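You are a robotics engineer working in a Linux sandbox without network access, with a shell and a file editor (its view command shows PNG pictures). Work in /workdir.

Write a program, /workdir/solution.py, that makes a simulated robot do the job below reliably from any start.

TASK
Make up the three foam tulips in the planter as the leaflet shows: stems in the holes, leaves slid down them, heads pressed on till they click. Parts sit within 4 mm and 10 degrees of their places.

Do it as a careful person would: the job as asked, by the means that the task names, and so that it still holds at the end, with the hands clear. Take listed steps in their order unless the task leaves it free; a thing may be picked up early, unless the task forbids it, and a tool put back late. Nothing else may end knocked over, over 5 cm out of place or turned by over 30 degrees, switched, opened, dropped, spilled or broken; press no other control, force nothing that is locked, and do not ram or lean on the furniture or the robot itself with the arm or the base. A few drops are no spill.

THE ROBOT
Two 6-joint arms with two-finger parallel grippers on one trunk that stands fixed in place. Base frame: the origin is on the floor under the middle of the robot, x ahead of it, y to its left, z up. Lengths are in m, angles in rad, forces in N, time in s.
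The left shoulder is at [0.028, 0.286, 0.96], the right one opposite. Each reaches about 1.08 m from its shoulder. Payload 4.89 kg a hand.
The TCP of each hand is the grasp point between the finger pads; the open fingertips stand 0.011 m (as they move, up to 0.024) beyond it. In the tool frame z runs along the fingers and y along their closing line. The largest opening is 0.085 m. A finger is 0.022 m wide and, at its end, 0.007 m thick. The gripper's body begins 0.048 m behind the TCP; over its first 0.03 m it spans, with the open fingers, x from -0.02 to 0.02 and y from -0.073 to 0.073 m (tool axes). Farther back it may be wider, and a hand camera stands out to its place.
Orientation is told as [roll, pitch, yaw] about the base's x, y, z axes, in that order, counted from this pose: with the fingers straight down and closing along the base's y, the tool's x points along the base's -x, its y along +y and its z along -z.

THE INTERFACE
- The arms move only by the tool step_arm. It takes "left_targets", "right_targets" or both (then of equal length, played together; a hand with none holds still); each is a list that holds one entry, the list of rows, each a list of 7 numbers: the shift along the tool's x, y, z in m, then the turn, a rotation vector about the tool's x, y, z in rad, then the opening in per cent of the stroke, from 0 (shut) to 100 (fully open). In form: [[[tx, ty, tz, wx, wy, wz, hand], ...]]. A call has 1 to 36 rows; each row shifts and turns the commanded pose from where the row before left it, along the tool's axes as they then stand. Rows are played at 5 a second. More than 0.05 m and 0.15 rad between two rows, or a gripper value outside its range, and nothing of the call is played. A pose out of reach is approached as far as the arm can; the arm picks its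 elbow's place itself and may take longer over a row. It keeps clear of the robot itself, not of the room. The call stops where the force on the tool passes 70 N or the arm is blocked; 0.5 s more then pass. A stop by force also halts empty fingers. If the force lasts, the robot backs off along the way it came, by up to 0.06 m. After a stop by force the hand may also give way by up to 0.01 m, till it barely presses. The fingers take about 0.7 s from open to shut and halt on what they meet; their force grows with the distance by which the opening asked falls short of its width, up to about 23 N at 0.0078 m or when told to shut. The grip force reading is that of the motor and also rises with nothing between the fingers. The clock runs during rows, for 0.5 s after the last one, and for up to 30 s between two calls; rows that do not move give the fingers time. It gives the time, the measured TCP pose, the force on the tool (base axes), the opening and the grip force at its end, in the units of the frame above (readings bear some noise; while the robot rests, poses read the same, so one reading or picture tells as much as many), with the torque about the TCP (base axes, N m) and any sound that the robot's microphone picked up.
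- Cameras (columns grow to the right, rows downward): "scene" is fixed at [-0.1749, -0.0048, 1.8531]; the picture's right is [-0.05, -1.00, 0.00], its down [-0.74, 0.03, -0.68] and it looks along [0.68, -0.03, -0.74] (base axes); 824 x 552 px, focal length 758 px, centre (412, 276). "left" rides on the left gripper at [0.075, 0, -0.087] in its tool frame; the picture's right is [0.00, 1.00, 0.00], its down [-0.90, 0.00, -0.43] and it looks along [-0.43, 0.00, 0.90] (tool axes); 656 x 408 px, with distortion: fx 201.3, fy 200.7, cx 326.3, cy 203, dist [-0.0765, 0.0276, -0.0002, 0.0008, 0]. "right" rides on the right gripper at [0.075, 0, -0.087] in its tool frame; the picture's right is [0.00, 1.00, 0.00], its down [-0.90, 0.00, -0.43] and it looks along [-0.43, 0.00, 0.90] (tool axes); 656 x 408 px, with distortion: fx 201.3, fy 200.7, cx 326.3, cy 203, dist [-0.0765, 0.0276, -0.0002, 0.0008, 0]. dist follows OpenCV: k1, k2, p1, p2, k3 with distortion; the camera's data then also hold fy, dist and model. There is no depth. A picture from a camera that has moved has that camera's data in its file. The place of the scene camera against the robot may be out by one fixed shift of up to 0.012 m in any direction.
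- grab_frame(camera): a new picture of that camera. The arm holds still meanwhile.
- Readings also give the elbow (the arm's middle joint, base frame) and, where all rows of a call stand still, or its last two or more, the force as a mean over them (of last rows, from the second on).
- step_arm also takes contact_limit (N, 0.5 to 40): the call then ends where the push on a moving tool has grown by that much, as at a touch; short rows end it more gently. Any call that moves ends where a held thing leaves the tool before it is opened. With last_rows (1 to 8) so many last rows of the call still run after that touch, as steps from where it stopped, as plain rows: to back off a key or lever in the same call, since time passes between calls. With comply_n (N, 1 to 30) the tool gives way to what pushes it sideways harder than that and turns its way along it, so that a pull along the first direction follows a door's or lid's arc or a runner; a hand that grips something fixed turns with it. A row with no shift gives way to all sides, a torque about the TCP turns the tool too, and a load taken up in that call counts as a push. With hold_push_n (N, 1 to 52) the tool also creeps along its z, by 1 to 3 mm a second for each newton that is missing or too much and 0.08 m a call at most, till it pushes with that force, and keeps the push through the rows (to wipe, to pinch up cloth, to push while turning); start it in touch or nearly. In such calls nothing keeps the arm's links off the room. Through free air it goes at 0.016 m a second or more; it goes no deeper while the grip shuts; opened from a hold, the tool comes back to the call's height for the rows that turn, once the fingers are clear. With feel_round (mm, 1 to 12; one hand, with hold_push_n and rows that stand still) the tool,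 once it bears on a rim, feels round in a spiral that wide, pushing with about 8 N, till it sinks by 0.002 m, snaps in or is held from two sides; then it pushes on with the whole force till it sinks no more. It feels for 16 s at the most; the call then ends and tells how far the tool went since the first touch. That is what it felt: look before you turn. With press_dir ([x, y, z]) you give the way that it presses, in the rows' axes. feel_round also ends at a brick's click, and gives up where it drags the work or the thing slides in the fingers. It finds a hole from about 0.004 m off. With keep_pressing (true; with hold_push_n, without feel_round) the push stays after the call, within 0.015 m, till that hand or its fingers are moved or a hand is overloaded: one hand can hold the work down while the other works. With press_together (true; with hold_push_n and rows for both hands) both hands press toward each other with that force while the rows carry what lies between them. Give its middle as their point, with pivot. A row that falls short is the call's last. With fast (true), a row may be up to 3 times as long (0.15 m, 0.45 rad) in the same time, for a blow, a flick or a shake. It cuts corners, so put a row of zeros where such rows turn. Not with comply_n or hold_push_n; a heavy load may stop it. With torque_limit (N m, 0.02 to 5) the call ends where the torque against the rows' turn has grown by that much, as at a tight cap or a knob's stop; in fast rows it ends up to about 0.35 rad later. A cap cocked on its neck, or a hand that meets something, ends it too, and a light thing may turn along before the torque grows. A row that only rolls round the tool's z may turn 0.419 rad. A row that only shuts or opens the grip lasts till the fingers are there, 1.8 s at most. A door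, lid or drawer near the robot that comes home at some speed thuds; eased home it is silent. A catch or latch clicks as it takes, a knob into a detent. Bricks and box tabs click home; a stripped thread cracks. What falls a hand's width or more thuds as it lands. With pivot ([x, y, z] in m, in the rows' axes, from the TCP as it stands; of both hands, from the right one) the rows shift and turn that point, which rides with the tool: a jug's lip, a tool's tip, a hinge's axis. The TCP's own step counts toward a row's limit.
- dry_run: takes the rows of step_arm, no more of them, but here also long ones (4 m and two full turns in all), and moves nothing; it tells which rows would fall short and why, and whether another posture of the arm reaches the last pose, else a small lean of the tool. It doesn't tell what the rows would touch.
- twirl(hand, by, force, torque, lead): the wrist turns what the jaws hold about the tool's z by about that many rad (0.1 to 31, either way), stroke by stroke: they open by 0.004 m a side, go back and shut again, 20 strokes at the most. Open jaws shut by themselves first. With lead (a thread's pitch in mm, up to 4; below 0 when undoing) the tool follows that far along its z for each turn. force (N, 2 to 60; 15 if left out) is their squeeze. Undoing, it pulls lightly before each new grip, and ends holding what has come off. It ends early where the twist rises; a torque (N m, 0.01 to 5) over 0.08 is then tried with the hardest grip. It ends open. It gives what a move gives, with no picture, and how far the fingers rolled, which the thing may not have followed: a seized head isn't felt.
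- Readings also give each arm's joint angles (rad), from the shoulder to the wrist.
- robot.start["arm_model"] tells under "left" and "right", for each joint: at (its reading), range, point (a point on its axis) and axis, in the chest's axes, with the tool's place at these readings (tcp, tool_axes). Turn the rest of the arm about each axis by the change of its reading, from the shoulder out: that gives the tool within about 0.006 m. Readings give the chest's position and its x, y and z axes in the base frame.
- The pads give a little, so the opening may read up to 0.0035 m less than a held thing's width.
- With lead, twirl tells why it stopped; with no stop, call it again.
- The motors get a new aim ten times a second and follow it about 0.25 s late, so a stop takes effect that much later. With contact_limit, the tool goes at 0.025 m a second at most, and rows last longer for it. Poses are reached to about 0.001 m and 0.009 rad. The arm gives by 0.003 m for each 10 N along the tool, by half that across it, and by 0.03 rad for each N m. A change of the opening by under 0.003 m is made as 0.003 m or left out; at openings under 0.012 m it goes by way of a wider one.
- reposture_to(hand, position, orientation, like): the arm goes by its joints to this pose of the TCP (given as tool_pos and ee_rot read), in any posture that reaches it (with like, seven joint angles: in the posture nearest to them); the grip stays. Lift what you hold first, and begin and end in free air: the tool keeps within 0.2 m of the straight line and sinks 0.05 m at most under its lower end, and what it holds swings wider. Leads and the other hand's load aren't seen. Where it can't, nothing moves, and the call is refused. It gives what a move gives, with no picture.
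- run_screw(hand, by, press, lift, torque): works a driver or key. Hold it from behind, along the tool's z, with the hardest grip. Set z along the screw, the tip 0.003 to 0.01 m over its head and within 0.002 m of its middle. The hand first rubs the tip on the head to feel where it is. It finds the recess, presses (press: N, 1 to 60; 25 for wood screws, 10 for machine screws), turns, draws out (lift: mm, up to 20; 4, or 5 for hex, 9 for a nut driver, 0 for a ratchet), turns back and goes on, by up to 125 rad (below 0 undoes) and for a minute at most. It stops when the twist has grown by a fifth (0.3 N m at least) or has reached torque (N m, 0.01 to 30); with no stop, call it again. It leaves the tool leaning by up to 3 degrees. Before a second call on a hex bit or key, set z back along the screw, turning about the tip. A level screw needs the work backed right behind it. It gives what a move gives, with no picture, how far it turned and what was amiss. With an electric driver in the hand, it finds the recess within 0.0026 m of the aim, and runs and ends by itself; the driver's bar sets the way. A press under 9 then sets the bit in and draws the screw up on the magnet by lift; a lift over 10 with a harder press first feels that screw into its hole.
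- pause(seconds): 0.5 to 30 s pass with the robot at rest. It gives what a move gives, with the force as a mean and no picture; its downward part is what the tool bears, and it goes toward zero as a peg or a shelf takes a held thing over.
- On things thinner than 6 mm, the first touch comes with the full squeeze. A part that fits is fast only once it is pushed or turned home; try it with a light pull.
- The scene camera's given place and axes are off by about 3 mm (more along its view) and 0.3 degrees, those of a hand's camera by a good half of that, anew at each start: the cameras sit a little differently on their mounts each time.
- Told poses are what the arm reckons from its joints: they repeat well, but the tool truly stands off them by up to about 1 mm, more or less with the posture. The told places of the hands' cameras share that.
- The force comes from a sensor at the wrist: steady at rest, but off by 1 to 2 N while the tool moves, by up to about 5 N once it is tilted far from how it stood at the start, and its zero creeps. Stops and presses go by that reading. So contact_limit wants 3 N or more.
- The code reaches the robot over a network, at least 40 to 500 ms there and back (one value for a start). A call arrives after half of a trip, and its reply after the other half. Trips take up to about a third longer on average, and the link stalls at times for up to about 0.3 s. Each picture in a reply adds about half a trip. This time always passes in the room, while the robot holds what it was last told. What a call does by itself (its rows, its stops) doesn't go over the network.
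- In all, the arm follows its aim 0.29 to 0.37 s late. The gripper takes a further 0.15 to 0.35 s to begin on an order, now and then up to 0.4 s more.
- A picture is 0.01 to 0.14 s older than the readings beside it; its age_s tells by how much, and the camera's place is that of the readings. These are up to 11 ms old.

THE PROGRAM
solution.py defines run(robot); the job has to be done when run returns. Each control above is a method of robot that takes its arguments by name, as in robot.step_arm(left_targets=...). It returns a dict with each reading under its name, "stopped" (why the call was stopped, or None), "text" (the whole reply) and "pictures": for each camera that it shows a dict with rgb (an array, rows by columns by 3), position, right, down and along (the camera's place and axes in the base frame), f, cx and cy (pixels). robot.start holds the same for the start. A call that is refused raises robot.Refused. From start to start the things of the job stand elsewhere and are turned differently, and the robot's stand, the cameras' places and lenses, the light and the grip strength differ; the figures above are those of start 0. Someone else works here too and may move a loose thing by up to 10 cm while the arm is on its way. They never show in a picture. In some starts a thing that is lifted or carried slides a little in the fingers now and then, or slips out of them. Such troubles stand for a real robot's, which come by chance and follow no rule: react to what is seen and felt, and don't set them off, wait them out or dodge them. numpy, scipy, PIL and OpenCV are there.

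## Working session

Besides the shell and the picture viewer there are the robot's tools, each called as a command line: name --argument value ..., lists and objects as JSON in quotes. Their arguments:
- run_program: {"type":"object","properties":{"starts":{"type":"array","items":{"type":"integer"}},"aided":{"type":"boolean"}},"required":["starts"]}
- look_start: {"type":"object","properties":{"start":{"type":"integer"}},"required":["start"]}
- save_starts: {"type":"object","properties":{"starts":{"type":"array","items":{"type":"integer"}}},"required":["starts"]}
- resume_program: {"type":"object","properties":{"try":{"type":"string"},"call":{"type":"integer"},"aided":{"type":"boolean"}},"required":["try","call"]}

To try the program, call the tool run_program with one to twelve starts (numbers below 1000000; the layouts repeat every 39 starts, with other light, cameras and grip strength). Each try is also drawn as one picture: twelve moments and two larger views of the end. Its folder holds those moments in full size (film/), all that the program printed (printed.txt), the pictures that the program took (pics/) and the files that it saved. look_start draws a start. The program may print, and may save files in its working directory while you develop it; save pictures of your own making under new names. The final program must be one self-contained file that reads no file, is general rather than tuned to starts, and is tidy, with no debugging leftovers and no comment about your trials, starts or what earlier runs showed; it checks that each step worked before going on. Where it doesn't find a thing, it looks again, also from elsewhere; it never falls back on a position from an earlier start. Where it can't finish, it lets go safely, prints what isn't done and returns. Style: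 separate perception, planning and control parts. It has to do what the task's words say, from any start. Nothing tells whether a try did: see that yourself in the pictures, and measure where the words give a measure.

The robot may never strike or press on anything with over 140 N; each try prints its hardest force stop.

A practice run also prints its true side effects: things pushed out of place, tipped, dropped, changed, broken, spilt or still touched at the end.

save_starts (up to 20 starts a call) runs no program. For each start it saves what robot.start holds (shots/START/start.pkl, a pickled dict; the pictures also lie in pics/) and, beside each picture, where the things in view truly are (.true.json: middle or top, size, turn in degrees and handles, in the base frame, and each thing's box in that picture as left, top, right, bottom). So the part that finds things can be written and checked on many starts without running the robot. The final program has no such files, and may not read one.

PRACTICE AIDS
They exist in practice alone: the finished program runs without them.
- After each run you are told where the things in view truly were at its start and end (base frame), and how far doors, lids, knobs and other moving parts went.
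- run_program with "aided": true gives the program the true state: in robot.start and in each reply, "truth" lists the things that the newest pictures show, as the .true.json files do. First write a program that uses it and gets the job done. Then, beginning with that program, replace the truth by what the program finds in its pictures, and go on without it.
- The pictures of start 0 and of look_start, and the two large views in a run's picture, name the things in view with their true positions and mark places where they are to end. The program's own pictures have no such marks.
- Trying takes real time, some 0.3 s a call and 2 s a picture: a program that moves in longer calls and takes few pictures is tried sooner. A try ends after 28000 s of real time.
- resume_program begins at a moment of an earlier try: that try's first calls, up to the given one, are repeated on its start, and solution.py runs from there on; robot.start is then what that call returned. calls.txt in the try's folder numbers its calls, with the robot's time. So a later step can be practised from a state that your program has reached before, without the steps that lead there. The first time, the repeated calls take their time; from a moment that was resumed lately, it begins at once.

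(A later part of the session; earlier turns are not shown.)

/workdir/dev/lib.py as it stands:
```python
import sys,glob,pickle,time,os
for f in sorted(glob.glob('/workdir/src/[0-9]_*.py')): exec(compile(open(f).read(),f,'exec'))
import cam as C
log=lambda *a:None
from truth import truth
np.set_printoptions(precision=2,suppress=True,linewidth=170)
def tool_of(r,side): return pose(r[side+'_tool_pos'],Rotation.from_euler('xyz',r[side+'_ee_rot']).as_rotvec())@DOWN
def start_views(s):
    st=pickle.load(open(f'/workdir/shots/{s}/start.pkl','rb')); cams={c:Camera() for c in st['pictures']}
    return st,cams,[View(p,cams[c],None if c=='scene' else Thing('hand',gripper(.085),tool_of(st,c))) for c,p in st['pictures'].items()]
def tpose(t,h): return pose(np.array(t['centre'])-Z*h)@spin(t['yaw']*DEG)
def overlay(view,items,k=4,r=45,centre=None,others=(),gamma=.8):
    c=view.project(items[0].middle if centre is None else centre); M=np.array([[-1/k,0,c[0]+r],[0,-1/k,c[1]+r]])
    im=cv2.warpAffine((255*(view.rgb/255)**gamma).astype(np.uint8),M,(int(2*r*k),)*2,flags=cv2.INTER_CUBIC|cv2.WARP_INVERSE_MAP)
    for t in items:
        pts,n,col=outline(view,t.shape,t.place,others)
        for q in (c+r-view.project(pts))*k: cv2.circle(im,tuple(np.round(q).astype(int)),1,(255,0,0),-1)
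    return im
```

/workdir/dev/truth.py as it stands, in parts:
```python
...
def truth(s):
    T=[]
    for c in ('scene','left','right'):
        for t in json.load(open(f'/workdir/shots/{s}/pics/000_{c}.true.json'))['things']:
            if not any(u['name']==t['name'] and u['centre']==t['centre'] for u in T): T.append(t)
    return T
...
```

```bash
cd /workdir; cat src/6_job.py; cat dev/shim.py; cat dev/build.sh; cat dev/rec.py
```

```text
# =============================================================================
# The job
# =============================================================================

STANDOFF = 70 * MM    # how far before a grasp the hand stops for a last look
TOUCH = 3.5           # N


class Job:
    def __init__(self, robot):
        self.robot = robot
        self.arms = [Arm(robot, side) for side in ('left', 'right')]
        self.scene = Camera()
        self.bench = self.arm = self.planner = None
        self.load = None    # the part in the working hand, with its pose in the tool frame

    # --- Getting about ---------------------------------------------------------------------------

    def use(self, arm):
        """Makes `arm` the working one and parks the other."""
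        other, = (each for each in self.arms if each is not arm)
        self.arm, self.planner = other, Planner(other, arm, self.bench)
        self.park()
        self.arm, self.planner = arm, Planner(arm, other, self.bench)

    def park(self):
        joints = self.arm.model.parked
        self.travel(self.arm.model.tools(joints[None])[0], joints)

    def travel(self, goal, joints=None):
        legs = self.planner.route(goal, self.load, joints)
        if legs is None:
            raise Setback('there is no free way')
        self.arm.follow(legs)

    def look_from(self, goals):
        """A picture from the first of these tool poses that can be reached, in a list that may be empty."""
        for goal in goals:
            legs = self.planner.route(goal, self.load)
            if legs:
                self.arm.follow(legs)
                return [self.arm.look()]
        return []

    def look_round(self, target, distance, directions):
        return [view for toward in directions
                for view in self.look_from(self.planner.viewpoints(target, distance, toward))]

    def in_hand(self):
        return Thing(self.load.name, self.load.shape, self.arm.tool @ self.load.place)

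    # --- Finding things --------------------------------------------------------------------------

    def find_bench(self):
        pictures = self.robot.start['pictures']
        views = [View(pictures['scene'], self.scene)] + [arm.view(pictures[arm.side]) for arm in self.arms]
        planter, score = find_planter(views, (0.6, 0), 1.0)
        learn_cast(views, origin(planter), 0.2)
        table, _ = find_table(views, planter)
        self.bench = Bench(table, find_leaflet(views, table), planter)
        log('bench', score, self.bench.planter, self.bench.leaflet) #DEBUG
        return views

    def scan(self):
        """Pictures all along the table."""
        table, views = self.bench.table.place, []
        for along in (0.33, 0.155, -0.02, -0.195, -0.37):
            target = apply(table, np.array([[along, -0.05, 0]]))[0]
            views += self.look_from(self.planner.viewpoints(target, 0.39, table[:3, :3] @ (0, 0.35, -1),
                                                            heading(table) + np.pi / 2))
        return views

    def measure_planter(self, views):
        """Finds the planter's exact pose and which way it faces, and with it how the camera sits."""
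        bench = self.bench
        others = [bench.leaflet]
        planter, quality = fit_planter(views, bench.planter.place, others)
        if planter[:3, 1] @ bench.table.place[:3, 1] < 0:
            planter = planter @ spin(np.pi)
        bench.move_planter(planter)
        sides = [(0.45, 0, -1), (0, 0.8, -1), (0, 0.2, -1), (-0.45, 0, -1)]
        close = self.look_round(origin(hole_pose(planter, 1)), 0.21, np.array(sides) @ planter[:3, :3].T)
        views = views + close
        learn_cast(views, origin(planter), 0.2)
        marks = hole_marks(views, planter, others)
        planter, residual = calibrate(views, planter, marks)
        printed = print_on_side(views, planter, others)
        log('planter', quality, len(close), len(marks), residual, printed, origin(self.arm.camera.seat) / MM, turn_of(self.arm.camera.seat) / DEG) #DEBUG
        if printed is not None and printed < 0.02:
            planter = planter @ spin(np.pi)
        bench.move_planter(planter)
        self.arm.calibrated = True
        log('planter', bench.planter) #DEBUG
        return close

    def take_stock(self, views):
        bench = self.bench
        bench.holders, bench.loose = [], []
        bench.holders = find_holders(views, bench.table.place, bench.things())
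        for name in ('yellow', 'pink', 'white', 'leaf', 'stem'):
            bench.loose += find_parts(name, views, bench.things(), bench.table, bench.on_table, self.wanted(name))
        bench.surveyed = True
        log('stock', *bench.holders, *bench.loose) #DEBUG

    def wanted(self, name):
        return sum(step[0] == name and step not in self.bench.fitted for step in STEPS)

    def survey(self):
        self.arm.grip(STROKE)
        views = self.scan()
        if not self.arm.calibrated:
            self.bench.leaflet.place = find_leaflet(views, self.bench.table.place)
            views += self.measure_planter(views)
        self.take_stock(views)

    # --- Picking and fitting ---------------------------------------------------------------------

    def choose(self, name, hole):
        bench = self.bench
        holes = [hole] if name in HEADS else [each for each in (0, 2, 1) if (name, each) not in bench.fitted]
        plans = [self.planner.plan(part, holes) for part in bench.loose if part.name == name]
        plans = [plan for plan in plans if plan]
        if not plans:
            raise Setback(f'no {name} can be reached')
        return min(plans, key=lambda plan: plan.cost)

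    def pick(self, plan):
        arm, bench, part, grip = self.arm, self.bench, plan.part, GRIPS[plan.part.name]
        log('PICK', part, plan.hole, plan.cost, tilt(inv(plan.grasp) @ part.place @ DOWN) / DEG) #DEBUG
        arm.grip(grip.opening)
        self.travel(plan.grasp @ rise(-STANDOFF))
        view = arm.look()
        log_presence(view, bench) #DEBUG
        lying = tilt(part.place) > 25 * DEG
        freedom = [4 * MM, 4 * MM, 0.5 * MM, 1 * DEG, 1 * DEG, 8 * DEG if lying or part.name == 'leaf' else 1e-5]
        place, quality = fit(part.shape, part.place, [view], freedom, pose(part.middle), bench.things([part]), reach=8)
        share = presence(view, Thing(part.name, part.shape, place), bench.things([part]))
        grasp, part.place = place @ inv(part.place) @ plan.grasp, place
        log('  refit', quality, share, part) #DEBUG
        if quality < 0.35 or (share is not None and share < 0.6):
            raise Setback(f'the {part.name} is no longer where it was')
        arm.move(grasp @ rise(-STANDOFF))
        arm.feel(grasp, 5, 5 * MM)
        arm.line_up(grasp, 0 * Z)
        arm.grip(grip.squeeze)
        held = inv(arm.tool) @ part.place
        held[1, 3] -= apply(held, grip.heights[0] * Z[None])[0, 1]
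        bench.loose.remove(part)
        self.load = Thing(part.name, part.shape, held)
        arm.move(rise(60 * MM) @ arm.tool)
        self.track(arm.look())

    def track(self, view):
        """Measures how the load sits in the fingers."""
        part = self.in_hand()
        part.place, quality = fit_held(view, part, [])
        share = presence(view, part, [])
        change = inv(self.arm.tool) @ part.place @ inv(self.load.place) #DEBUG
        log('  held', quality, share, self.arm.gap / MM, part, 'd', origin(change) / MM, turn_of(change) / DEG) #DEBUG
        log_held(self, view, part) #DEBUG
        if self.arm.gap < 2 * MM or (share is not None and share < 0.5):
            self.load = None
            raise Setback(f'the {part.name} is not in the hand')
        self.load.place = inv(self.arm.tool) @ part.place

    def find_socket(self, views, hole):
        """Measures where the load is to enter."""
        bench, name = self.bench, self.load.name
        others = [self.in_hand(), *bench.fitted.values()]
        planter, quality = fit_planter(views[-1:], bench.planter.place, others)
        log('  planter', quality, origin(inv(bench.planter.place) @ planter) / MM, heading(inv(bench.planter.place) @ planter) / DEG) #DEBUG
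        socket, _ = bench.socket(name, hole)
        if name == 'stem':
            spot = find_hole(views[-1], socket, others)
            log('  hole', None if spot is None else (spot - origin(socket)) / MM) #DEBUG
            return socket if spot is None else at(spot + 2 * MM * Z, socket)
        stem = bench.fitted['stem', hole]
        stem.place, quality = fit_planted(views, stem, hole_pose(bench.planter.place, hole),
                                          [other for other in others if other is not stem])
        log('  stem', quality, stem, origin(inv(bench.seat('stem', hole) @ rise(0.14)) @ stem.place @ rise(0.14)) / MM) #DEBUG
        return at(origin(bench.socket(name, hole)[0]), spin(heading(socket)))

    def place(self, hole):
        arm, bench, load = self.arm, self.bench, self.load
        cost, turn = self.planner.placing(load, load.place, hole)
        if not np.isfinite(cost):
            raise Setback(f'the {load.name} cannot be fitted as it is held')
        socket, depth = bench.socket(load.name, hole)
        socket = at(origin(socket), spin(heading(socket)))

        def over(height, aside=0 * Z):
            return pose(aside) @ socket @ rise(height) @ spin(turn) @ inv(load.place)

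        self.travel(over(HOVER + 35 * MM))
        views = [arm.look()]
        self.track(views[-1])
        socket = self.find_socket(views, hole)
        for step in (0, 0, 2.5, -2.5, 5, -5):
            arm.move(over(HOVER))
            views = [views[0], arm.look()]
            self.track(views[-1])
            socket = self.find_socket(views, hole)
            sight = (origin(socket) - origin(views[-1].place)) * (1, 1, 0)
            aside = step * MM * sight / norm(sight)
            arm.line_up(over(6 * MM, aside), origin(load.place))
            stopped = arm.feel(over(-11 * MM, aside), TOUCH)
            reached = (origin(socket) - origin(self.in_hand().place))[2]
            log('  ENTER', step, stopped, reached / MM, arm.force) #DEBUG
            if reached > 7 * MM:
                break
        else:
            raise Setback(f'the {load.name} did not go in')
        if load.name != 'stem':
            socket = at(origin(bench.seat('stem', hole) @ rise(STEM_LENGTH)), socket)
        if load.name == 'stem':
            arm.feel(over(-depth + 6 * MM), 6, 4 * MM)
            arm.feel(over(-depth - 5 * MM), TOUCH)
        elif load.name == 'leaf':
            arm.feel(over(-depth), TOUCH, 3 * MM)
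        else:
            arm.move(over(-reached))
            arm.sounds = ''
            arm.feel(over(-depth - 30 * MM), 23, 1.25 * MM)
        log('  HOME', (origin(socket) - origin(self.in_hand().place)) / MM, arm.force, arm.sounds) #DEBUG
        arm.grip(release_opening(load.name, load.place))
        part = Thing(load.name, load.shape, bench.seat(load.name, hole))
        self.load = None
        bench.fitted[part.name, hole] = part
        arm.move(arm.tool @ rise(-60 * MM))
        view = arm.look()
        others = bench.things([part])
        place, quality = fit_planted([view], part, hole_pose(bench.planter.place, hole), others)
        off = inv(part.place) @ place
        part.place = place
        log('  DONE', quality, presence(view, part, others), part, 'off', origin(off) / MM, turn_of(off) / DEG) #DEBUG

    # --- The whole -------------------------------------------------------------------------------

    def run(self):
        self.find_bench()
        target = origin(self.bench.planter.place)
        self.use(min(self.arms, key=lambda arm: norm(arm.model.points[0] - target - 0.1 * self.bench.table.place[:3, 0])))
        self.survey()
        for name, hole in STEPS:
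            for attempt in range(2):
                try:
                    plan = self.choose(name, hole)
                    self.pick(plan)
                    self.place(plan.hole)
                    break
                except Setback as setback:
                    print(setback)
                    log('SETBACK', setback) #DEBUG
                    if self.load:
                        raise
                    self.survey()
            else:
                self.bench.fitted.setdefault((name, hole), Thing(name, PARTS[name], self.bench.seat(name, hole)))
        self.arm.move(rise(80 * MM) @ self.arm.tool)
        log_end(self) #DEBUG


def run(robot):
    Job(robot).run()


# ---- development only -------------------------------------------------------
import pickle, time, traceback
REC = dict(pics=[], truth=[]); LOG = []; STATE = dict(truth=[], calls=0, clock=0, last={})
TRUE = {'stem': ('tulip stem', .07), 'leaf': ('tulip leaf sleeve', .0375), 'planter': ('tulip planter', .029), 'rack': ('stem rack', .016),
        'leaflet': ('leaflet', None), 'board': ('board', .013), **{h: ('tulip head', .03) for h in HEADS}}


def fmt(x):
    if isinstance(x, Thing):
        name, h = TRUE[x.name]; m = x.middle if h is None else origin(x.place @ rise(h))
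        T = [t for t in STATE['truth'] if name in t['name']]
        if not T: return '<%s %s t%d y%d>' % (x.name, fmt(m * 1e3), tilt(x.place) / DEG, heading(x.place) / DEG)
        t = min(T, key=lambda t: norm(np.subtract(t['centre'], m)))
        y = ' y%.1f' % wrap(heading(x.place) / DEG - t['yaw'], 360 if x.name == 'planter' else 180) if x.name in ('leaf', 'planter', 'leaflet') and t['tilt'] < 20 else ''
        return '<%s e%s t%.1f/%.1f%s>' % (x.name, fmt((m - t['centre']) * 1e3), tilt(x.place) / DEG, t['tilt'], y)
    if isinstance(x, np.ndarray): return '[' + ' '.join('%.1f' % v for v in x.ravel()) + ']'
    if isinstance(x, (float, np.floating)): return '%.2f' % x
    return str(x)


def log(*a): LOG.append('%3d p%-2d %s' % (STATE['calls'], len(REC['pics']) - 1, ' '.join(map(fmt, a))))


def log_move(arm, goal, reply, n, options):
    log('    mv', n, options.get('contact_limit', ''), 'e', (origin(arm.tool) - origin(goal)) / MM, norm(turn_of(inv(goal) @ arm.tool)) / DEG, 'F', arm.force,
        'gap', arm.gap / MM, reply[arm.side + '_grip_force'], 't', reply['clock'], reply['stopped'] or '', reply.get('heard') or '')


def log_presence(view, bench):
    log('  pres', *['%s:%s' % (t.name[:2], fmt(p)) for t in bench.things([bench.leaflet]) for p in [presence(view, t, bench.things([t]))] if p is not None])


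def log_held(job, view, part): REC['pics'][-1].update(prior=job.load.place.copy(), held=part.place.copy(), name=part.name)


def log_end(job):
    b = job.bench
    if STATE['truth']:
        job.robot.grab_frame(camera=job.arm.side)
    for (n, h), p in b.fitted.items(): log('END', n, h, Thing(n, p.shape, b.seat(n, h)))


class Tap:
    def __init__(s, robot):
        s.r = robot; s.start = robot.start; s.Refused = robot.Refused; s.job = None; s.note(robot.start)
        REC['start'] = {k: v for k, v in robot.start.items() if k != 'pictures'}

    def note(s, r):
        for c, p in (r.get('pictures') or {}).items():
            p = dict(p); p['png'] = cv2.imencode('.png', p.pop('rgb'))[1]; p.update(side=c, truth=r.get('truth'), call=STATE['calls'])
            j = s.job
            if j:
                for a in j.arms:
                    if a.side == c: p.update(tool=a.tool, gap=a.gap, seat=a.camera.seat, cast=a.camera.cast)
                if j.bench: p['things'] = [(t.name, t.place.copy()) for t in [j.bench.table] + j.bench.things()]; p['fitted'] = list(j.bench.fitted)
                if j.load: p['load'] = (j.load.name, j.load.place.copy())
            REC['pics'].append(p)
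        if r.get('truth') and r.get('pictures'):
            new = r['truth']; old = [t for t in STATE['truth'] if not any(u['name'] == t['name'] and norm(np.subtract(u['centre'], t['centre'])) < .012 for u in new)]
            STATE['truth'] = new + (old if not (s.job and s.job.bench and s.job.bench.surveyed) else [])

    def __getattr__(s, name):
        def call(**kw):
            STATE['calls'] += 1; r = getattr(s.r, name)(**kw); s.note(r); return r
        return call


def run(robot):
    tap = Tap(robot); t0 = time.time()
    try:
        tap.job = Job(tap); tap.job.run()
    except BaseException as e:
        log('EXC', traceback.format_exc()); print('EXC', repr(e)[:200])
    finally:
        log('real', time.time() - t0, 'cpu', time.process_time())
        open('log.txt', 'w').write('\n'.join(LOG) + '\n'); pickle.dump(REC, open('rec.pkl', 'wb'))
#!/bin/bash
cd /workdir
if [ "$1" = final ]; then cat src/[0-9]_*.py | grep -v '#DEBUG' > solution.py; else cat src/[0-9]_*.py dev/shim.py > solution.py; fi
python -c "import ast;ast.parse(open('solution.py').read())" && wc -l solution.py
from lib import *
SH={'table':TABLE,'leaflet':LEAFLET,'planter':PLANTER,'rack':RACK,'board':BOARD,**PARTS}
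class FakeArm:
    def __init__(s,st,side):
        s.model=ArmModel(st,side); s.tool=tool_of(st,side); s.joints=np.array(st[side+'_joint angles'])[s.model.used]; s.gap=.085; s.side=side
    def goto(s,T,q=None):
        s.tool=T; s.joints=s.model.solve(T[None])[0][0] if q is None else q
class Rec:
    def __init__(s,d):
        d=glob.glob('/workdir/runs/'+d)[0]; s.r=pickle.load(open(d+'/rec.pkl','rb')); s.pics=s.r['pics']; s.start=s.r['start']; s.cams={c:Camera() for c in('scene','left','right')}
    def view(s,i,own=True):
        p=s.pics[i]; p['rgb']=cv2.imdecode(p['png'],1); c=p['side']; cam=s.cams[c]
        if own and c!='scene':
            q=[q for q in s.pics if q['side']==c][-1]
            if 'seat' in q: cam.seat=q['seat']; cam.cast=q['cast']
        hand=None if c=='scene' else Thing('hand',gripper(p.get('gap',.085)),p['tool'] if 'tool' in p else tool_of(s.start,c))
        v=View(p,cam,hand); v.p=p; return v
    def bench(s,i):
        p=s.pics[i]; T=[Thing(n,SH[n],P) for n,P in p['things']]; B=Bench(T[0].place,T[1].place,T[2].place); k=len(p['fitted'])
        rest=T[3:len(T)-k]; B.holders=[t for t in rest if t.name in('rack','board')]; B.loose=[t for t in rest if t.name in PARTS]
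        B.fitted=dict(zip(p['fitted'],T[len(T)-k:])); B.surveyed=True; return B
    def planner(s,i):
        p=s.pics[i]; w=p['side']; o='left' if w=='right' else 'right'; A={k:FakeArm(s.start,k) for k in(w,o)}
        q=A[o].model.parked; A[o].goto(A[o].model.tools(q[None])[0],q); A[w].goto(p['tool']); A[w].gap=p['gap']
        return Planner(A[w],A[o],s.bench(i))
def why(P,tool,gap,close=()):
    q,st=P.model.solve(tool[None]); hand=gripper(gap); out={'strain':round(float(st[0]),1),'all':round(float(P.clearance(tool[None],q,gap,close)[0])*1e3,1)}
    out['floor']=round((apply(tool,np.vstack(hand.corners))[:,2].min()-TABLE_TOP)*1e3,1)
    balls=P.model.balls(q)[0]
    for t in P.bench.things():
        pts=apply(inv(tool),t.cloud); d=hand.distance(pts); b=(cKDTree(t.cloud).query(balls)[0]-P.model.ball_radii).min()
        if d.min()<.012: out[t.name+'@']=(round(d.min()*1e3,1),np.round(pts[d.argmin()]*1e3).tolist())
        if b<.025: out[t.name+'_arm']=round(b*1e3)
    out['trunk']=round(float((TRUNK.distance(balls[8:])-P.model.ball_radii[8:]).min())*1e3)
    return {k:(float(v) if isinstance(v,np.floating) else v) for k,v in out.items()}
```

View /workdir/view/a.png

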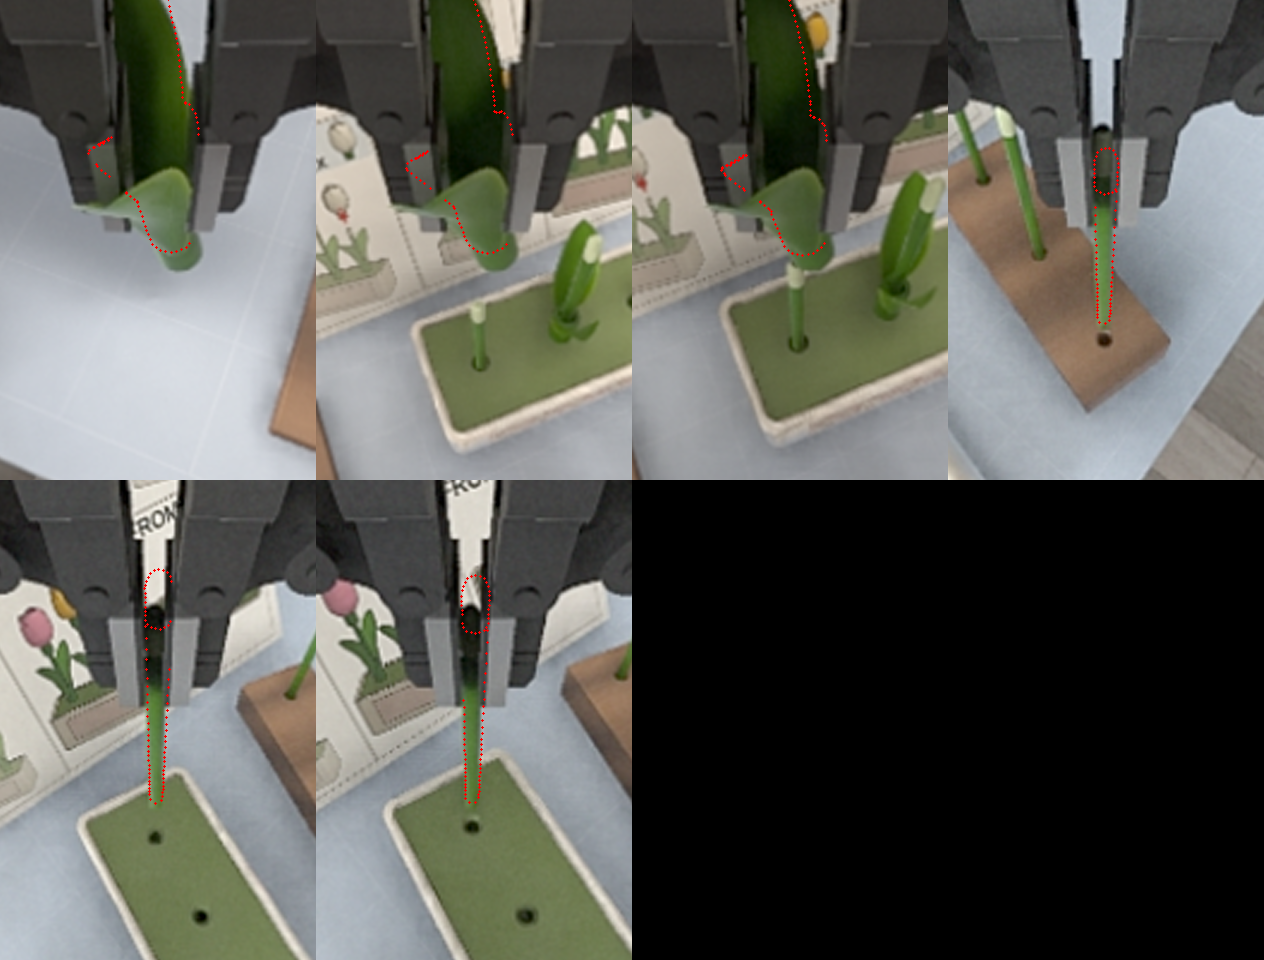

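View /workdir/start0/pics/000_scene.png

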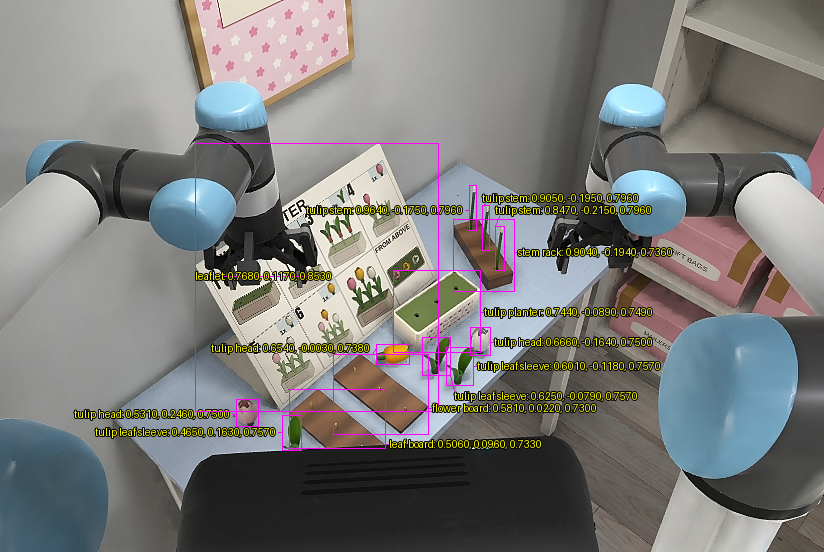

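```bash
cd /workdir; cat dev/lib.py; cat dev/t21.py; cat dev/t19.py; cat dev/t20.py; ls runs; ls runs/011_start4; sed -n 1,60p dev/cam.py
```

```text
import sys,glob,pickle,time,os
for f in sorted(glob.glob('/workdir/src/[0-9]_*.py')): exec(compile(open(f).read(),f,'exec'))
import cam as C
log=lambda *a:None
from truth import truth
np.set_printoptions(precision=2,suppress=True,linewidth=170)
def tool_of(r,side): return pose(r[side+'_tool_pos'],Rotation.from_euler('xyz',r[side+'_ee_rot']).as_rotvec())@DOWN
def start_views(s):
    st=pickle.load(open(f'/workdir/shots/{s}/start.pkl','rb')); cams={c:Camera() for c in st['pictures']}
    return st,cams,[View(p,cams[c],None if c=='scene' else Thing('hand',gripper(.085),tool_of(st,c))) for c,p in st['pictures'].items()]
def tpose(t,h): return pose(np.array(t['centre'])-Z*h)@spin(t['yaw']*DEG)
def overlay(view,items,k=4,r=45,centre=None,others=(),gamma=.8):
    c=view.project(items[0].middle if centre is None else centre); M=np.array([[-1/k,0,c[0]+r],[0,-1/k,c[1]+r]])
    im=cv2.warpAffine((255*(view.rgb/255)**gamma).astype(np.uint8),M,(int(2*r*k),)*2,flags=cv2.INTER_CUBIC|cv2.WARP_INVERSE_MAP)
    for t in items:
        pts,n,col=outline(view,t.shape,t.place,others)
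        for q in (c+r-view.project(pts))*k: cv2.circle(im,tuple(np.round(q).astype(int)),1,(255,0,0),-1)
    return im
from t20 import *
# slip search on recorded in-hand pictures; prior = first prior of that carry
ims=[]
for d in sys.argv[1:]:
    R=Rec(d); base=None; out=[]
    for i,p in enumerate(R.pics):
        if 'held' not in p: base=None; continue
        if base is None: base=p['prior']
        v=R.view(i); B=R.bench(i); part=Thing(p['name'],PARTS[p['name']],p['tool']@base); t0=time.time()
        pl,q=fit_held(v,part,4*DEG if part.name=='leaf' else 1*DEG)
        S=Slide(v,part,B.things()); b=S.best(); s0,s1,s2=S.scores(np.array([part.place,pl,b]))
        h={'stem':.07,'leaf':.0375}.get(part.name,.03); m=origin(part.place@rise(h)); t=min(p['truth'],key=lambda t:norm(np.subtract(t['centre'],m)))
        dz=lambda P:(origin(P@rise(h))-t['centre'])[2]*1e3
        out.append('%s%d q%.2f s%.2f/%.2f/%.2f z%.0f/%.0f'%(part.name[0],i,q,s0,s1,s2,dz(pl),dz(b)))
        if abs(dz(pl))>6: ims.append(crop(v,[Thing('',part.shape,b)]))
    print(d,' | '.join(out),'%.2fs'%(time.time()-t0))
if ims: C.save('a',C.grid(ims[:8],4))
from rec import *
d,i,name=sys.argv[1:4]; R=Rec(d); P=R.planner(int(i)); B=P.bench
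for y in [p for p in B.loose if p.name==name]:
    print(y.name,apply(inv(B.table.place),origin(y.place)[None]),round(heading(y.place)/DEG),round(tilt(y.place)/DEG))
    old=P.rate
    def rate(tools,stages,close=()):
        for T in tools[:int(sys.argv[4])]:
            w=why(P,T,GRIPS[name].opening,close); w.pop('floor'); w.pop(name+'@',None) if 0 else 0
            print(round(tilt(T@DOWN)/DEG),round(heading(T@DOWN)/DEG),{k:(v[0] if isinstance(v,tuple) else v) for k,v in w.items() if k!='trunk' or v<30})
        return old(tools,stages,close)
    P.rate=rate; G=P.grasps(y); P.rate=old; print(len(G),[(round(c,1),round(k[0]/DEG),P.placing(y,inv(g)@y.place,int(sys.argv[5]))[0]) for c,g,k in G[:5]])
from rec import *
def crop(v,items=(),k=2.4,c=(326,215),r=(66,100)):
    M=np.array([[-1/k,0,c[0]+r[0]],[0,-1/k,c[1]+r[1]]]); im=cv2.warpAffine((255*(v.rgb/255)**.7).astype(np.uint8),M,(int(2*r[0]*k),int(2*r[1]*k)),flags=cv2.INTER_CUBIC|cv2.WARP_INVERSE_MAP)
    for t in items:
        pts,n,col=outline(v,t.shape,t.place,())
        for q in (np.add(c,r)-v.project(pts))*k: cv2.circle(im,tuple(np.round(q).astype(int)),1,(255,0,0),-1)
    return im
if __name__=='__main__':
    ims=[]
    for a in sys.argv[1:]:
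        d,i=a.split(':'); R=Rec(d); v=R.view(int(i)); p=v.p
        im=crop(v,[Thing('',PARTS[p['name']],p['held'])] if 'held' in p else []); cv2.putText(im,a[-10:],(4,14),0,.45,(255,255,0),1); ims.append(im)
    C.save('a',C.grid(ims,4))
002_start1
004_start0
005_start0
006_start0
007_start5
008_start7
009_start40
009_start41
009_start42
009_start43
009_start45
009_start46
009_start47
009_start53
009_start58
009_start60
009_start62
009_start63
010_start0
011_start1
011_start2
011_start3
011_start4
011_start6
011_start7
011_start8
011_start9
calls.txt
film
film.png
log.txt
pics
printed.txt
rec.pkl
solution.py
import numpy as np,cv2,pickle
def proj(p,P):
    P=np.asarray(P,float); d=P-p['position']
    x=d@p['right'];y=d@p['down'];z=d@p['along']; x=x/z;y=y/z
    if 'dist' in p:
        k1,k2,p1,p2,k3=p['dist']; r=x*x+y*y; k=1+k1*r+k2*r*r+k3*r**3
        x,y=x*k+2*p1*x*y+p2*(r+2*x*x), y*k+p1*(r+2*y*y)+2*p2*x*y
    return np.stack([p['f']*x+p['cx'],p.get('fy',p['f'])*y+p['cy']],-1)
def load(f,c=None):
    r=pickle.load(open(f,'rb')); return r['pictures'][c] if c else list(r['pictures'].values())[0]
def warp(p,o,u,v,w,h,res):
    g=np.asarray(o)+(np.arange(w)-w/2)[None,:,None]*res*np.asarray(u)+(np.arange(h)-h/2)[:,None,None]*res*np.asarray(v)
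    m=proj(p,g).astype(np.float32)
    return cv2.remap(p['rgb'],m[...,0],m[...,1],cv2.INTER_CUBIC)
def save(n,im): cv2.imwrite('/workdir/view/'+n+'.png',im[:,:,::-1])
def ray(p,uv):
    uv=np.asarray(uv,float); x=(uv[...,0]-p['cx'])/p['f']; y=(uv[...,1]-p['cy'])/p.get('fy',p['f'])
    if 'dist' in p:
        k1,k2,p1,p2,k3=p['dist']; x0,y0=x,y
        for i in range(30):
            r=x*x+y*y; k=1+k1*r+k2*r*r+k3*r**3
    return x[...,None]*p['right']+y[...,None]*p['down']+p['along']
def onz(p,uv,z):
    d=ray(p,uv); return p['position']+d*((z-p['position'][2])/d[...,2])[...,None]
def loadrec(d):
    r=pickle.load(open(d+'/rec.pkl','rb'))
    for p in r['pics']: p['rgb']=cv2.imdecode(p['png'],1)
    return r
def grid(ims,n):
    ims=list(ims)
    while len(ims)%n: ims.append(ims[0]*0)
    return np.vstack([np.hstack(ims[i:i+n]) for i in range(0,len(ims),n)])
def crop(p,P,r,k):
    c=proj(p,P); M=np.array([[-1/k,0,c[0]+r],[0,-1/k,c[1]+r]])
    return cv2.warpAffine(p['rgb'],M,(int(2*r*k),)*2,flags=cv2.INTER_CUBIC|cv2.WARP_INVERSE_MAP)
from scipy.spatial.transform import Rotation as Rot
def fix(p,x):
    q=dict(p); R=p['tR']; dR=R@Rot.from_rotvec(x[3:6]).as_matrix()@R.T
    q['position']=p['position']+R@x[:3]
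    for k in('right','down','along'): q[k]=dR@p[k]
    return q
def samp(im,uv):
    from scipy.ndimage import map_coordinates
    return map_coordinates(im,[uv[...,1],uv[...,0]],order=1,mode='nearest')
```

```bash
cd /workdir/dev; cat truth.py; ls ../shots | tr '\n' ' '; python - <<'E'
from lib import *
for s in range(39):
    T=truth(s); L=T if isinstance(T,list) else list(T.values())
    f=lambda n:' '.join('%d/%d'%(t['tilt'],round((t['centre'][2]-.72)*1e3)) for t in L if n in t['name'])
    print(s,'stem',f('tulip stem'),'| leaf',f('sleeve'),'| head',f('head'))
print([t for t in truth(0) if 'head' in t['name']])
E
```

```text
import json,numpy as np
def truth(s):
    T=[]
    for c in ('scene','left','right'):
        for t in json.load(open(f'/workdir/shots/{s}/pics/000_{c}.true.json'))['things']:
            if not any(u['name']==t['name'] and u['centre']==t['centre'] for u in T): T.append(t)
    return T
if __name__=='__main__':
  keys=set()
  for s in range(40):
    T=truth(s)
    for t in T: keys|=set(t)
    g=lambda n:[t for t in T if t['name']==n]
    f=lambda t:'(%.2f %.2f %.3f y%d t%d)'%(*t['centre'],t['yaw'],t['tilt'])
    print(s,len(T),'P',*map(f,g('tulip planter')),'LF',*map(f,g('leaflet')),'R',*map(f,g('stem rack')))
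    print('    L',*map(f,g('tulip leaf sleeve')),'H',*map(f,g('tulip head')))
  print(keys, {(t['name'],tuple(t['size'])) for s in range(40) for t in truth(s)})
0 1 10 11 12 13 14 15 16 17 18 19 2 20 21 22 23 24 25 26 27 28 29 3 30 31 32 33 34 35 36 37 38 39 4 5 6 7 8 9 0 stem 1/76 1/76 1/76 | leaf 0/37 0/37 0/37 | head 0/30 98/18 0/30
1 stem 1/76 1/76 1/76 | leaf 0/37 0/37 0/37 | head 0/40 0/30 0/30
2 stem 1/76 1/76 1/76 | leaf 0/47 0/47 0/37 | head 0/30 0/30 0/30
3 stem 1/76 1/76 1/76 | leaf 0/37 0/47 0/37 | head 97/17 0/30 0/30
4 stem 1/76 1/76 1/76 | leaf 0/37 0/37 0/37 | head 0/30 0/30 0/30
5 stem 1/76 1/76 1/76 | leaf 0/37 0/37 0/37 | head 0/30 0/30 0/30
6 stem 1/76 1/76 1/76 | leaf 0/37 0/47 0/37 | head 0/30 0/40 0/40
7 stem 1/76 1/76 1/76 | leaf 0/37 0/37 87/9 | head 0/30 0/30 0/30
8 stem 1/76 1/76 1/76 | leaf 0/37 0/37 0/47 | head 0/30 0/30 0/40
9 stem 1/76 1/76 1/76 | leaf 0/37 0/37 0/37 | head 0/40 0/30 0/30
10 stem 1/76 1/76 1/76 | leaf 0/37 0/37 0/37 | head 0/30 0/40 0/30
11 stem 1/76 1/76 1/76 | leaf 0/37 0/37 0/47 | head 0/30 0/30 0/30
12 stem 1/76 1/76 1/76 | leaf 0/37 0/47 0/37 | head 0/40 0/30 0/30
13 stem 1/76 1/76 1/76 | leaf 0/37 0/37 0/47 | head 0/30 0/30 0/30
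14 stem 1/76 1/76 1/76 | leaf 87/9 0/37 0/47 | head 0/30 0/30 0/30
15 stem 1/76 1/76 1/76 | leaf 0/37 0/37 0/37 | head 0/40 0/30 0/30
16 stem 1/76 1/76 1/76 | leaf 0/37 0/47 0/37 | head 0/30 0/40 0/30
17 stem 1/76 1/76 1/76 | leaf 0/47 0/37 0/37 | head 0/30 0/30 0/40
18 stem 1/76 1/76 1/76 | leaf 0/37 0/37 0/47 | head 0/30 0/30 0/30
19 stem 1/76 1/76 1/76 | leaf 0/37 0/37 0/37 | head 0/30 0/30 0/30
20 stem 1/76 1/76 1/76 | leaf 0/47 0/37 0/37 | head 0/30 0/30 0/40
21 stem 1/76 1/76 1/76 | leaf 0/47 0/37 0/37 | head 0/30 0/30 0/30
22 stem 1/76 1/76 1/76 | leaf 0/37 0/37 0/37 | head 0/40 0/30 0/30
23 stem 1/76 1/76 1/76 | leaf 0/47 0/37 0/37 | head 0/30 0/30 0/30
24 stem 1/76 1/76 1/76 | leaf 0/37 72/19 0/37 | head 0/40 0/40 0/30
25 stem 1/76 1/76 1/76 | leaf 0/37 0/37 0/37 | head 0/30 0/30 0/30
26 stem 1/76 1/76 1/76 | leaf 0/37 0/47 0/37 | head 0/30 0/30 0/30
27 stem 1/76 1/76 1/76 | leaf 0/37 0/47 0/37 | head 0/30 0/30 0/30
28 stem 1/76 1/76 1/76 | leaf 0/37 0/47 0/37 | head 0/40 0/30 0/30
29 stem 1/76 1/76 1/76 | leaf 0/47 80/13 0/37 | head 0/40 0/30 0/30
30 stem 1/76 1/76 1/76 | leaf 0/37 0/37 0/37 | head 0/30 0/30 0/30
31 stem 1/76 1/76 1/76 | leaf 0/47 0/37 0/37 | head 0/30 0/30 0/30
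32 stem 1/76 1/76 1/76 | leaf 0/37 0/37 0/47 | head 0/30 0/30 0/30
33 stem 1/76 1/76 1/76 | leaf 0/37 0/37 0/37 | head 0/30 0/30 0/30
34 stem 1/76 1/76 1/76 | leaf 0/37 0/37 0/47 | head 0/30 0/40 0/30
35 stem 1/76 1/76 1/76 | leaf 0/37 0/47 0/37 | head 0/30 0/30 0/40
36 stem 1/76 1/76 1/76 | leaf 0/37 0/37 0/37 | head 0/30 0/30 0/30
37 stem 1/76 1/76 1/76 | leaf 0/37 0/37 0/37 | head 0/30 0/40 0/30
38 stem 1/76 1/76 1/76 | leaf 0/37 0/37 0/47 | head 0/30 0/40 0/30
[{'name': 'tulip head', 'centre': [0.531, 0.246, 0.75], 'size': [0.035, 0.035, 0.06], 'yaw': -90.0, 'tilt': 0, 'foot_top_z': [0.72, 0.78], 'box': [236, 399, 258, 426]}, {'name': 'tulip head', 'centre': [0.654, -0.003, 0.738], 'size': [0.035, 0.035, 0.06], 'yaw': -173.0, 'tilt': 98, 'foot_top_z': [0.709, 0.766], 'box': [376, 344, 409, 364]}, {'name': 'tulip head', 'centre': [0.666, -0.164, 0.75], 'size': [0.035, 0.035, 0.06], 'yaw': -104.0, 'tilt': 0, 'foot_top_z': [0.72, 0.78], 'box': [470, 327, 490, 355]}]
```

```bash
cd /workdir/runs; grep -v '    mv' 011_start8/log.txt | cut -c1-190 | sed -n 1,200p | grep -v cand | head -75
```

```text
  0 p2  bench 0.93 <planter e[-3.5 2.1 0.0] t0.0/0.0 y-179.0> <leaflet e[-4.4 -0.8 -0.5] t0.0/0.0 y-0.0>
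 19 p11 planter 0.93 4 27 0.08 0.04 [1.7 0.4 1.3] [0.1 0.1 -0.0]
 19 p11 planter <planter e[-0.2 0.8 0.2] t0.0/0.0 y-0.4>
 19 p11 stock <rack e[-2.6 3.5 0.0] t0.0/0.0> <board e[-0.8 -1.5 3.0] t0.0/0.0> <board e[2.1 -4.4 0.0] t0.0/0.0> <yellow e[0.7 0.4 -0.7] t0.7/0.0> <pink e[0.7 -0.6 -0.3] t1.5/0.0> <white e[0
 19 p11 PICK <stem e[1.2 1.2 -0.5] t1.1/1.0> 0 0.11 0.00
 22 p12   pres ra:1.00 ye:1.00 st:0.74
 22 p12   refit 0.54 0.70 <stem e[1.4 0.9 -0.5] t0.9/1.0>
 28 p13   held 0.39 0.87 5.90 <stem e[0.4 1.8 0.2] t1.0/1.0> d [-0.3 -0.1 -0.4] [0.6 -1.4 0.2]
 30 p14   held 0.49 0.93 5.90 <stem e[-0.6 3.5 0.9] t1.5/1.0> d [-0.3 -0.1 -0.5] [-0.3 -1.7 -0.0]
 30 p14   planter 0.90 [-0.6 -0.2 -0.0] -0.19
 30 p14   hole [-0.1 0.4 -2.0]
 32 p15   held 0.54 1.00 5.90 <stem e[0.0 1.4 -0.4] t2.8/3.0> d [-0.1 -0.2 0.6] [-0.5 2.6 0.1]
 32 p15   planter 0.88 [-1.0 -0.3 -0.0] -0.00
 32 p15   hole None
 36 p15   ENTER 0 False 11.49 [-0.8 0.8 -0.1]
 38 p15   HOME [0.4 -0.1 48.3] [-0.4 1.0 0.5] 
 41 p16   DONE 0.83 1.00 <stem e[-0.1 0.7 0.2] t0.9/1.0> off [0.4 -0.1 0.0] [-0.4 -0.8 -0.0]
 41 p16 PICK <stem e[-0.8 0.1 -0.5] t1.4/2.0> 2 0.15 0.00
 43 p17   pres ra:1.00 st:0.89
 43 p17   refit 0.61 0.89 <stem e[0.9 1.5 -0.5] t1.1/2.0>
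 51 p18   held 0.54 1.00 5.90 <stem e[0.2 2.4 1.8] t0.9/2.0> d [-1.0 -0.3 -1.8] [0.0 -0.5 0.1]
 53 p19   held 0.50 0.86 5.90 <stem e[0.5 4.4 3.2] t0.8/1.0> d [-1.0 -0.3 -2.0] [0.1 -0.7 0.4]
 53 p19   planter 0.88 [0.1 0.1 -0.0] -0.25
 53 p19   hole [0.0 0.2 -2.0]
 55 p20   held 0.46 0.96 5.90 <stem e[0.6 3.3 4.0] t2.1/1.0> d [-0.5 -0.2 -0.4] [-0.2 2.3 0.2]
 55 p20   planter 0.86 [-0.1 -0.1 -0.0] -0.08
 55 p20   hole [-0.2 -0.0 -2.0]
 59 p20   ENTER 0 False 11.78 [-0.8 0.1 0.6]
 61 p20   HOME [-0.8 -0.4 44.6] [0.6 1.8 1.4] 
 64 p21   DONE 0.76 1.00 <stem e[0.2 0.6 0.2] t0.2/0.0> off [-0.1 0.3 0.0] [0.1 0.2 -0.0]
 64 p21 PICK <stem e[1.2 1.0 -1.1] t1.5/2.0> 1 0.15 0.00
 66 p22   pres pl:1.00 ra:1.00 ye:1.00 st:0.77 st:1.00
 66 p22   refit 0.60 0.77 <stem e[1.4 0.6 -1.1] t1.3/2.0>
 73 p23   held 0.56 0.97 5.90 <stem e[0.7 1.8 1.5] t1.0/1.0> d [-1.2 -0.4 -2.4] [0.3 0.3 0.4]
 75 p24   held 0.45 0.96 5.90 <stem e[0.3 2.8 1.8] t1.4/1.0> d [-0.3 -0.1 -0.3] [0.1 -1.4 0.2]
 75 p24   planter 0.91 [0.2 0.0 -0.0] -0.07
 75 p24   hole [0.4 0.4 -2.0]
 77 p25   held 0.57 1.00 5.90 <stem e[0.9 2.2 1.7] t0.9/1.0> d [-0.7 -0.3 -0.9] [-0.1 1.1 0.5]
 77 p25   planter 0.90 [-0.4 -0.2 -0.0] -0.04
 77 p25   hole [-0.2 0.2 -2.0]
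 79 p25   ENTER 0 False 11.05 [0.2 0.1 0.7]
 81 p25   HOME [-0.2 -0.4 25.8] [0.0 1.1 0.9] 
 84 p26   DONE 0.77 1.00 <stem e[0.1 0.7 0.2] t0.2/0.0> off [-0.0 0.2 0.0] [-0.1 0.2 0.0]
 84 p26 PICK <leaf e[0.2 0.9 -0.6] t0.2/0.0 y0.1> 1 0.23 0.00
 87 p27   pres bo:0.94 le:1.00 le:0.97 le:0.97
 87 p27   refit 0.77 0.97 <leaf e[-0.4 1.1 -0.4] t0.3/0.0 y0.3>
 94 p28   held 0.81 1.00 17.00 <leaf e[0.3 0.4 0.7] t1.8/2.0 y-0.1> d [-0.2 -0.4 -1.7] [0.3 1.9 -0.6]
 96 p29   held 0.83 1.00 15.50 <leaf e[-0.2 0.4 -0.7] t1.8/3.0 y1.5> d [-0.0 0.1 0.1] [-0.1 -2.0 -1.0]
 96 p29   planter 0.90 [-0.6 0.2 -0.0] -0.05
 96 p29   stem 0.68 <stem e[0.5 0.8 0.2] t0.5/0.0> [0.6 1.1 -0.0]
 98 p30   held 0.84 1.00 15.50 <leaf e[-0.6 0.8 -0.1] t0.5/2.0 y1.5> d [-0.0 -0.1 -0.1] [0.0 -0.2 -0.0]
 98 p30   planter 0.87 [-0.3 0.0 -0.0] 0.01
 98 p30   stem 0.74 <stem e[0.4 0.7 0.2] t0.6/0.0> [0.9 0.9 -0.0]
100 p30   ENTER 0 False 11.68 [0.2 0.3 -0.2]
101 p30   HOME [-0.5 -0.2 27.6] [-0.4 0.3 0.9] 
104 p31   DONE 0.88 1.00 <leaf e[0.1 1.0 0.5] t0.3/0.0 y-0.2> off [0.1 0.2 -0.2] [-0.1 0.3 -1.8]
104 p31 PICK <leaf e[0.3 0.5 0.4] t0.5/0.0 y0.7> 0 1.28 0.00
106 p32   pres bo:1.00 bo:1.00 wh:0.79 le:1.00 le:0.94
106 p32   refit 0.79 0.97 <leaf e[0.4 1.5 0.5] t0.4/0.0 y-0.6>
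112 p33   held 0.88 1.00 15.50 <leaf e[0.9 1.1 0.2] t1.6/2.0 y0.5> d [-0.4 0.3 -0.6] [-1.5 0.5 -0.1]
114 p34   held 0.86 1.00 15.50 <leaf e[1.5 0.5 -0.0] t0.7/1.0 y1.2> d [-0.6 0.7 0.5] [0.1 0.7 -0.8]
114 p34   planter 0.87 [-0.4 -0.4 -0.0] -0.16
114 p34   stem 0.57 <stem e[0.2 0.7 0.2] t1.2/1.0> [-1.7 1.8 -0.0]
116 p35   held 0.85 1.00 15.50 <leaf e[1.6 1.0 -0.2] t0.3/1.0 y1.0> d [-0.2 0.2 0.1] [-0.1 -0.1 -0.2]
116 p35   planter 0.86 [-0.5 -0.0 -0.0] -0.07
116 p35   stem 0.62 <stem e[0.2 0.6 0.2] t1.4/1.0> [-1.6 1.9 -0.0]
118 p35   ENTER 0 False 10.63 [0.2 0.4 0.2]
119 p35   HOME [0.3 0.3 27.9] [-0.2 0.5 0.4] 
122 p36   DONE 0.85 1.00 <leaf e[0.2 0.8 1.2] t0.9/0.0 y0.2> off [0.1 0.0 0.5] [0.0 0.9 -1.4]
122 p36 PICK <leaf e[0.7 0.5 0.8] t0.2/0.0 y-0.5> 2 3.28 15.00
124 p37   pres pl:1.00 bo:1.00 bo:1.00 pi:1.00 wh:0.84 le:1.00
124 p37   refit 0.92 1.00 <leaf e[0.8 0.9 0.9] t0.3/0.0 y0.2>
130 p38   held 0.88 1.00 18.50 <leaf e[-0.8 1.5 1.6] t1.7/2.0 y-0.5> d [1.1 0.9 -1.4] [1.8 -0.5 -0.8]
133 p39   held 0.89 1.00 18.50 <leaf e[1.9 -0.3 2.3] t0.5/1.0 y0.3> d [0.5 -1.0 -1.4] [-0.3 0.4 -0.6]
133 p39   planter 0.87 [-0.1 0.0 -0.0] -0.10
```

```bash
cd /workdir/runs; grep -h 'mv' 01[01]_*/log.txt | awk '{ if ($5 ~ /^[0-9.]+$/) print $5 }' | sort | uniq -c; grep -h 'mv' 01[01]_*/log.txt | grep -E ' mv [0-9]+ (5|6) ' | grep -vE 't [0-9.]+ *$' | cut -c1-220 | head; echo; grep -h 'ENTER' 01[01]_*/log.txt | grep True | head -20; echo; grep -h -B1 -A0 'HOME' 011_start8/log.txt | cut -c1-250 | head -30
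```

```text
     19 23
    126 3.50
     71 5
     27 6
 50 p21     mv 9 6 e [0.1 0.4 10.1] 0.48 F [0.8 -0.2 0.9] gap 5.60 39.00 t 106.90 stopped in row 9 (right hand): the force on the tool changed by as much as was asked; the commanded pose now lies on the row's line, as fa

 90 p31   ENTER 0 True 6.23 [-0.4 0.5 -0.7]
235 p70   ENTER 0 True 1.77 [-0.3 0.0 1.9]
239 p71   ENTER 0 True 2.54 [0.0 0.0 0.4]
243 p72   ENTER 2.50 True 2.69 [0.1 0.6 0.2]
248 p73   ENTER -2.50 True 3.91 [-0.2 0.6 1.9]
 52 p21   ENTER 0 True -0.26 [0.4 0.3 0.4]
169 p56   ENTER 0 True -0.29 [0.2 -0.7 1.8]

 38 p15     mv 6 3.50 e [-0.1 0.3 4.7] 0.18 F [-0.4 1.0 0.5] gap 5.90 33.70 t 83.90 stopped in row 6 (right hand): the force on the tool changed by as much as was asked; the commanded pose now lies on the row's line, as far along as the tool got 
 38 p15   HOME [0.4 -0.1 48.3] [-0.4 1.0 0.5] 
--
 61 p20     mv 7 3.50 e [0.3 0.4 8.4] 0.34 F [0.6 1.8 1.4] gap 5.90 33.80 t 118.20 stopped in row 5 (right hand): the force on the tool changed by as much as was asked; the commanded pose now lies on the row's line, as far along as the tool got 
 61 p20   HOME [-0.8 -0.4 44.6] [0.6 1.8 1.4] 
--
 81 p25     mv 6 3.50 e [0.6 0.3 7.2] 0.20 F [0.0 1.1 0.9] gap 5.90 33.70 t 147.00 stopped in row 5 (right hand): the force on the tool changed by as much as was asked; the commanded pose now lies on the row's line, as far along as the tool got 
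 81 p25   HOME [-0.2 -0.4 25.8] [0.0 1.1 0.9] 
--
101 p30     mv 6 3.50 e [0.6 0.1 0.4] 0.30 F [-0.4 0.3 0.9] gap 15.50 36.10 t 178.10  
101 p30   HOME [-0.5 -0.2 27.6] [-0.4 0.3 0.9] 
--
119 p35     mv 6 3.50 e [-0.2 -0.5 0.1] 0.35 F [-0.2 0.5 0.4] gap 15.50 36.10 t 209.30  
119 p35   HOME [0.3 0.3 27.9] [-0.2 0.5 0.4] 
--
138 p40     mv 6 3.50 e [0.4 -0.7 -0.2] 0.39 F [0.5 0.8 0.2] gap 18.50 35.90 t 242.70  
138 p40   HOME [-0.4 0.6 28.2] [0.5 0.8 0.2] 
--
162 p45     mv 27 23 e [1.5 1.1 31.0] 0.75 F [1.6 1.5 2.1] gap 34.40 20.60 t 284.70 stopped in row 14 (right hand): the force on the tool changed by as much as was asked; the commanded pose now lies on the row's line, as far along as the tool got sna
162 p45   HOME [-1.9 -1.4 13.0] [1.6 1.5 2.1] snap
--
181 p50     mv 27 23 e [1.4 0.7 28.2] 0.92 F [1.5 0.9 1.4] gap 34.40 19.40 t 316.10 stopped in row 16 (right hand): the force on the tool changed by as much as was asked; the commanded pose now lies on the row's line, as far along as the tool got sna
181 p50   HOME [-2.1 -0.6 15.8] [1.5 0.9 1.4] snap
--
202 p55     mv 27 23 e [0.6 0.9 25.6] 0.45 F [-1.2 0.2 1.2] gap 34.40 21.50 t 349.30 stopped in row 18 (right hand): the force on the tool changed by as much as was asked; the commanded pose now lies on the row's line, as far along as the tool got sn
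202 p55   HOME [-0.9 -1.0 18.3] [-1.2 0.2 1.2] snap
```

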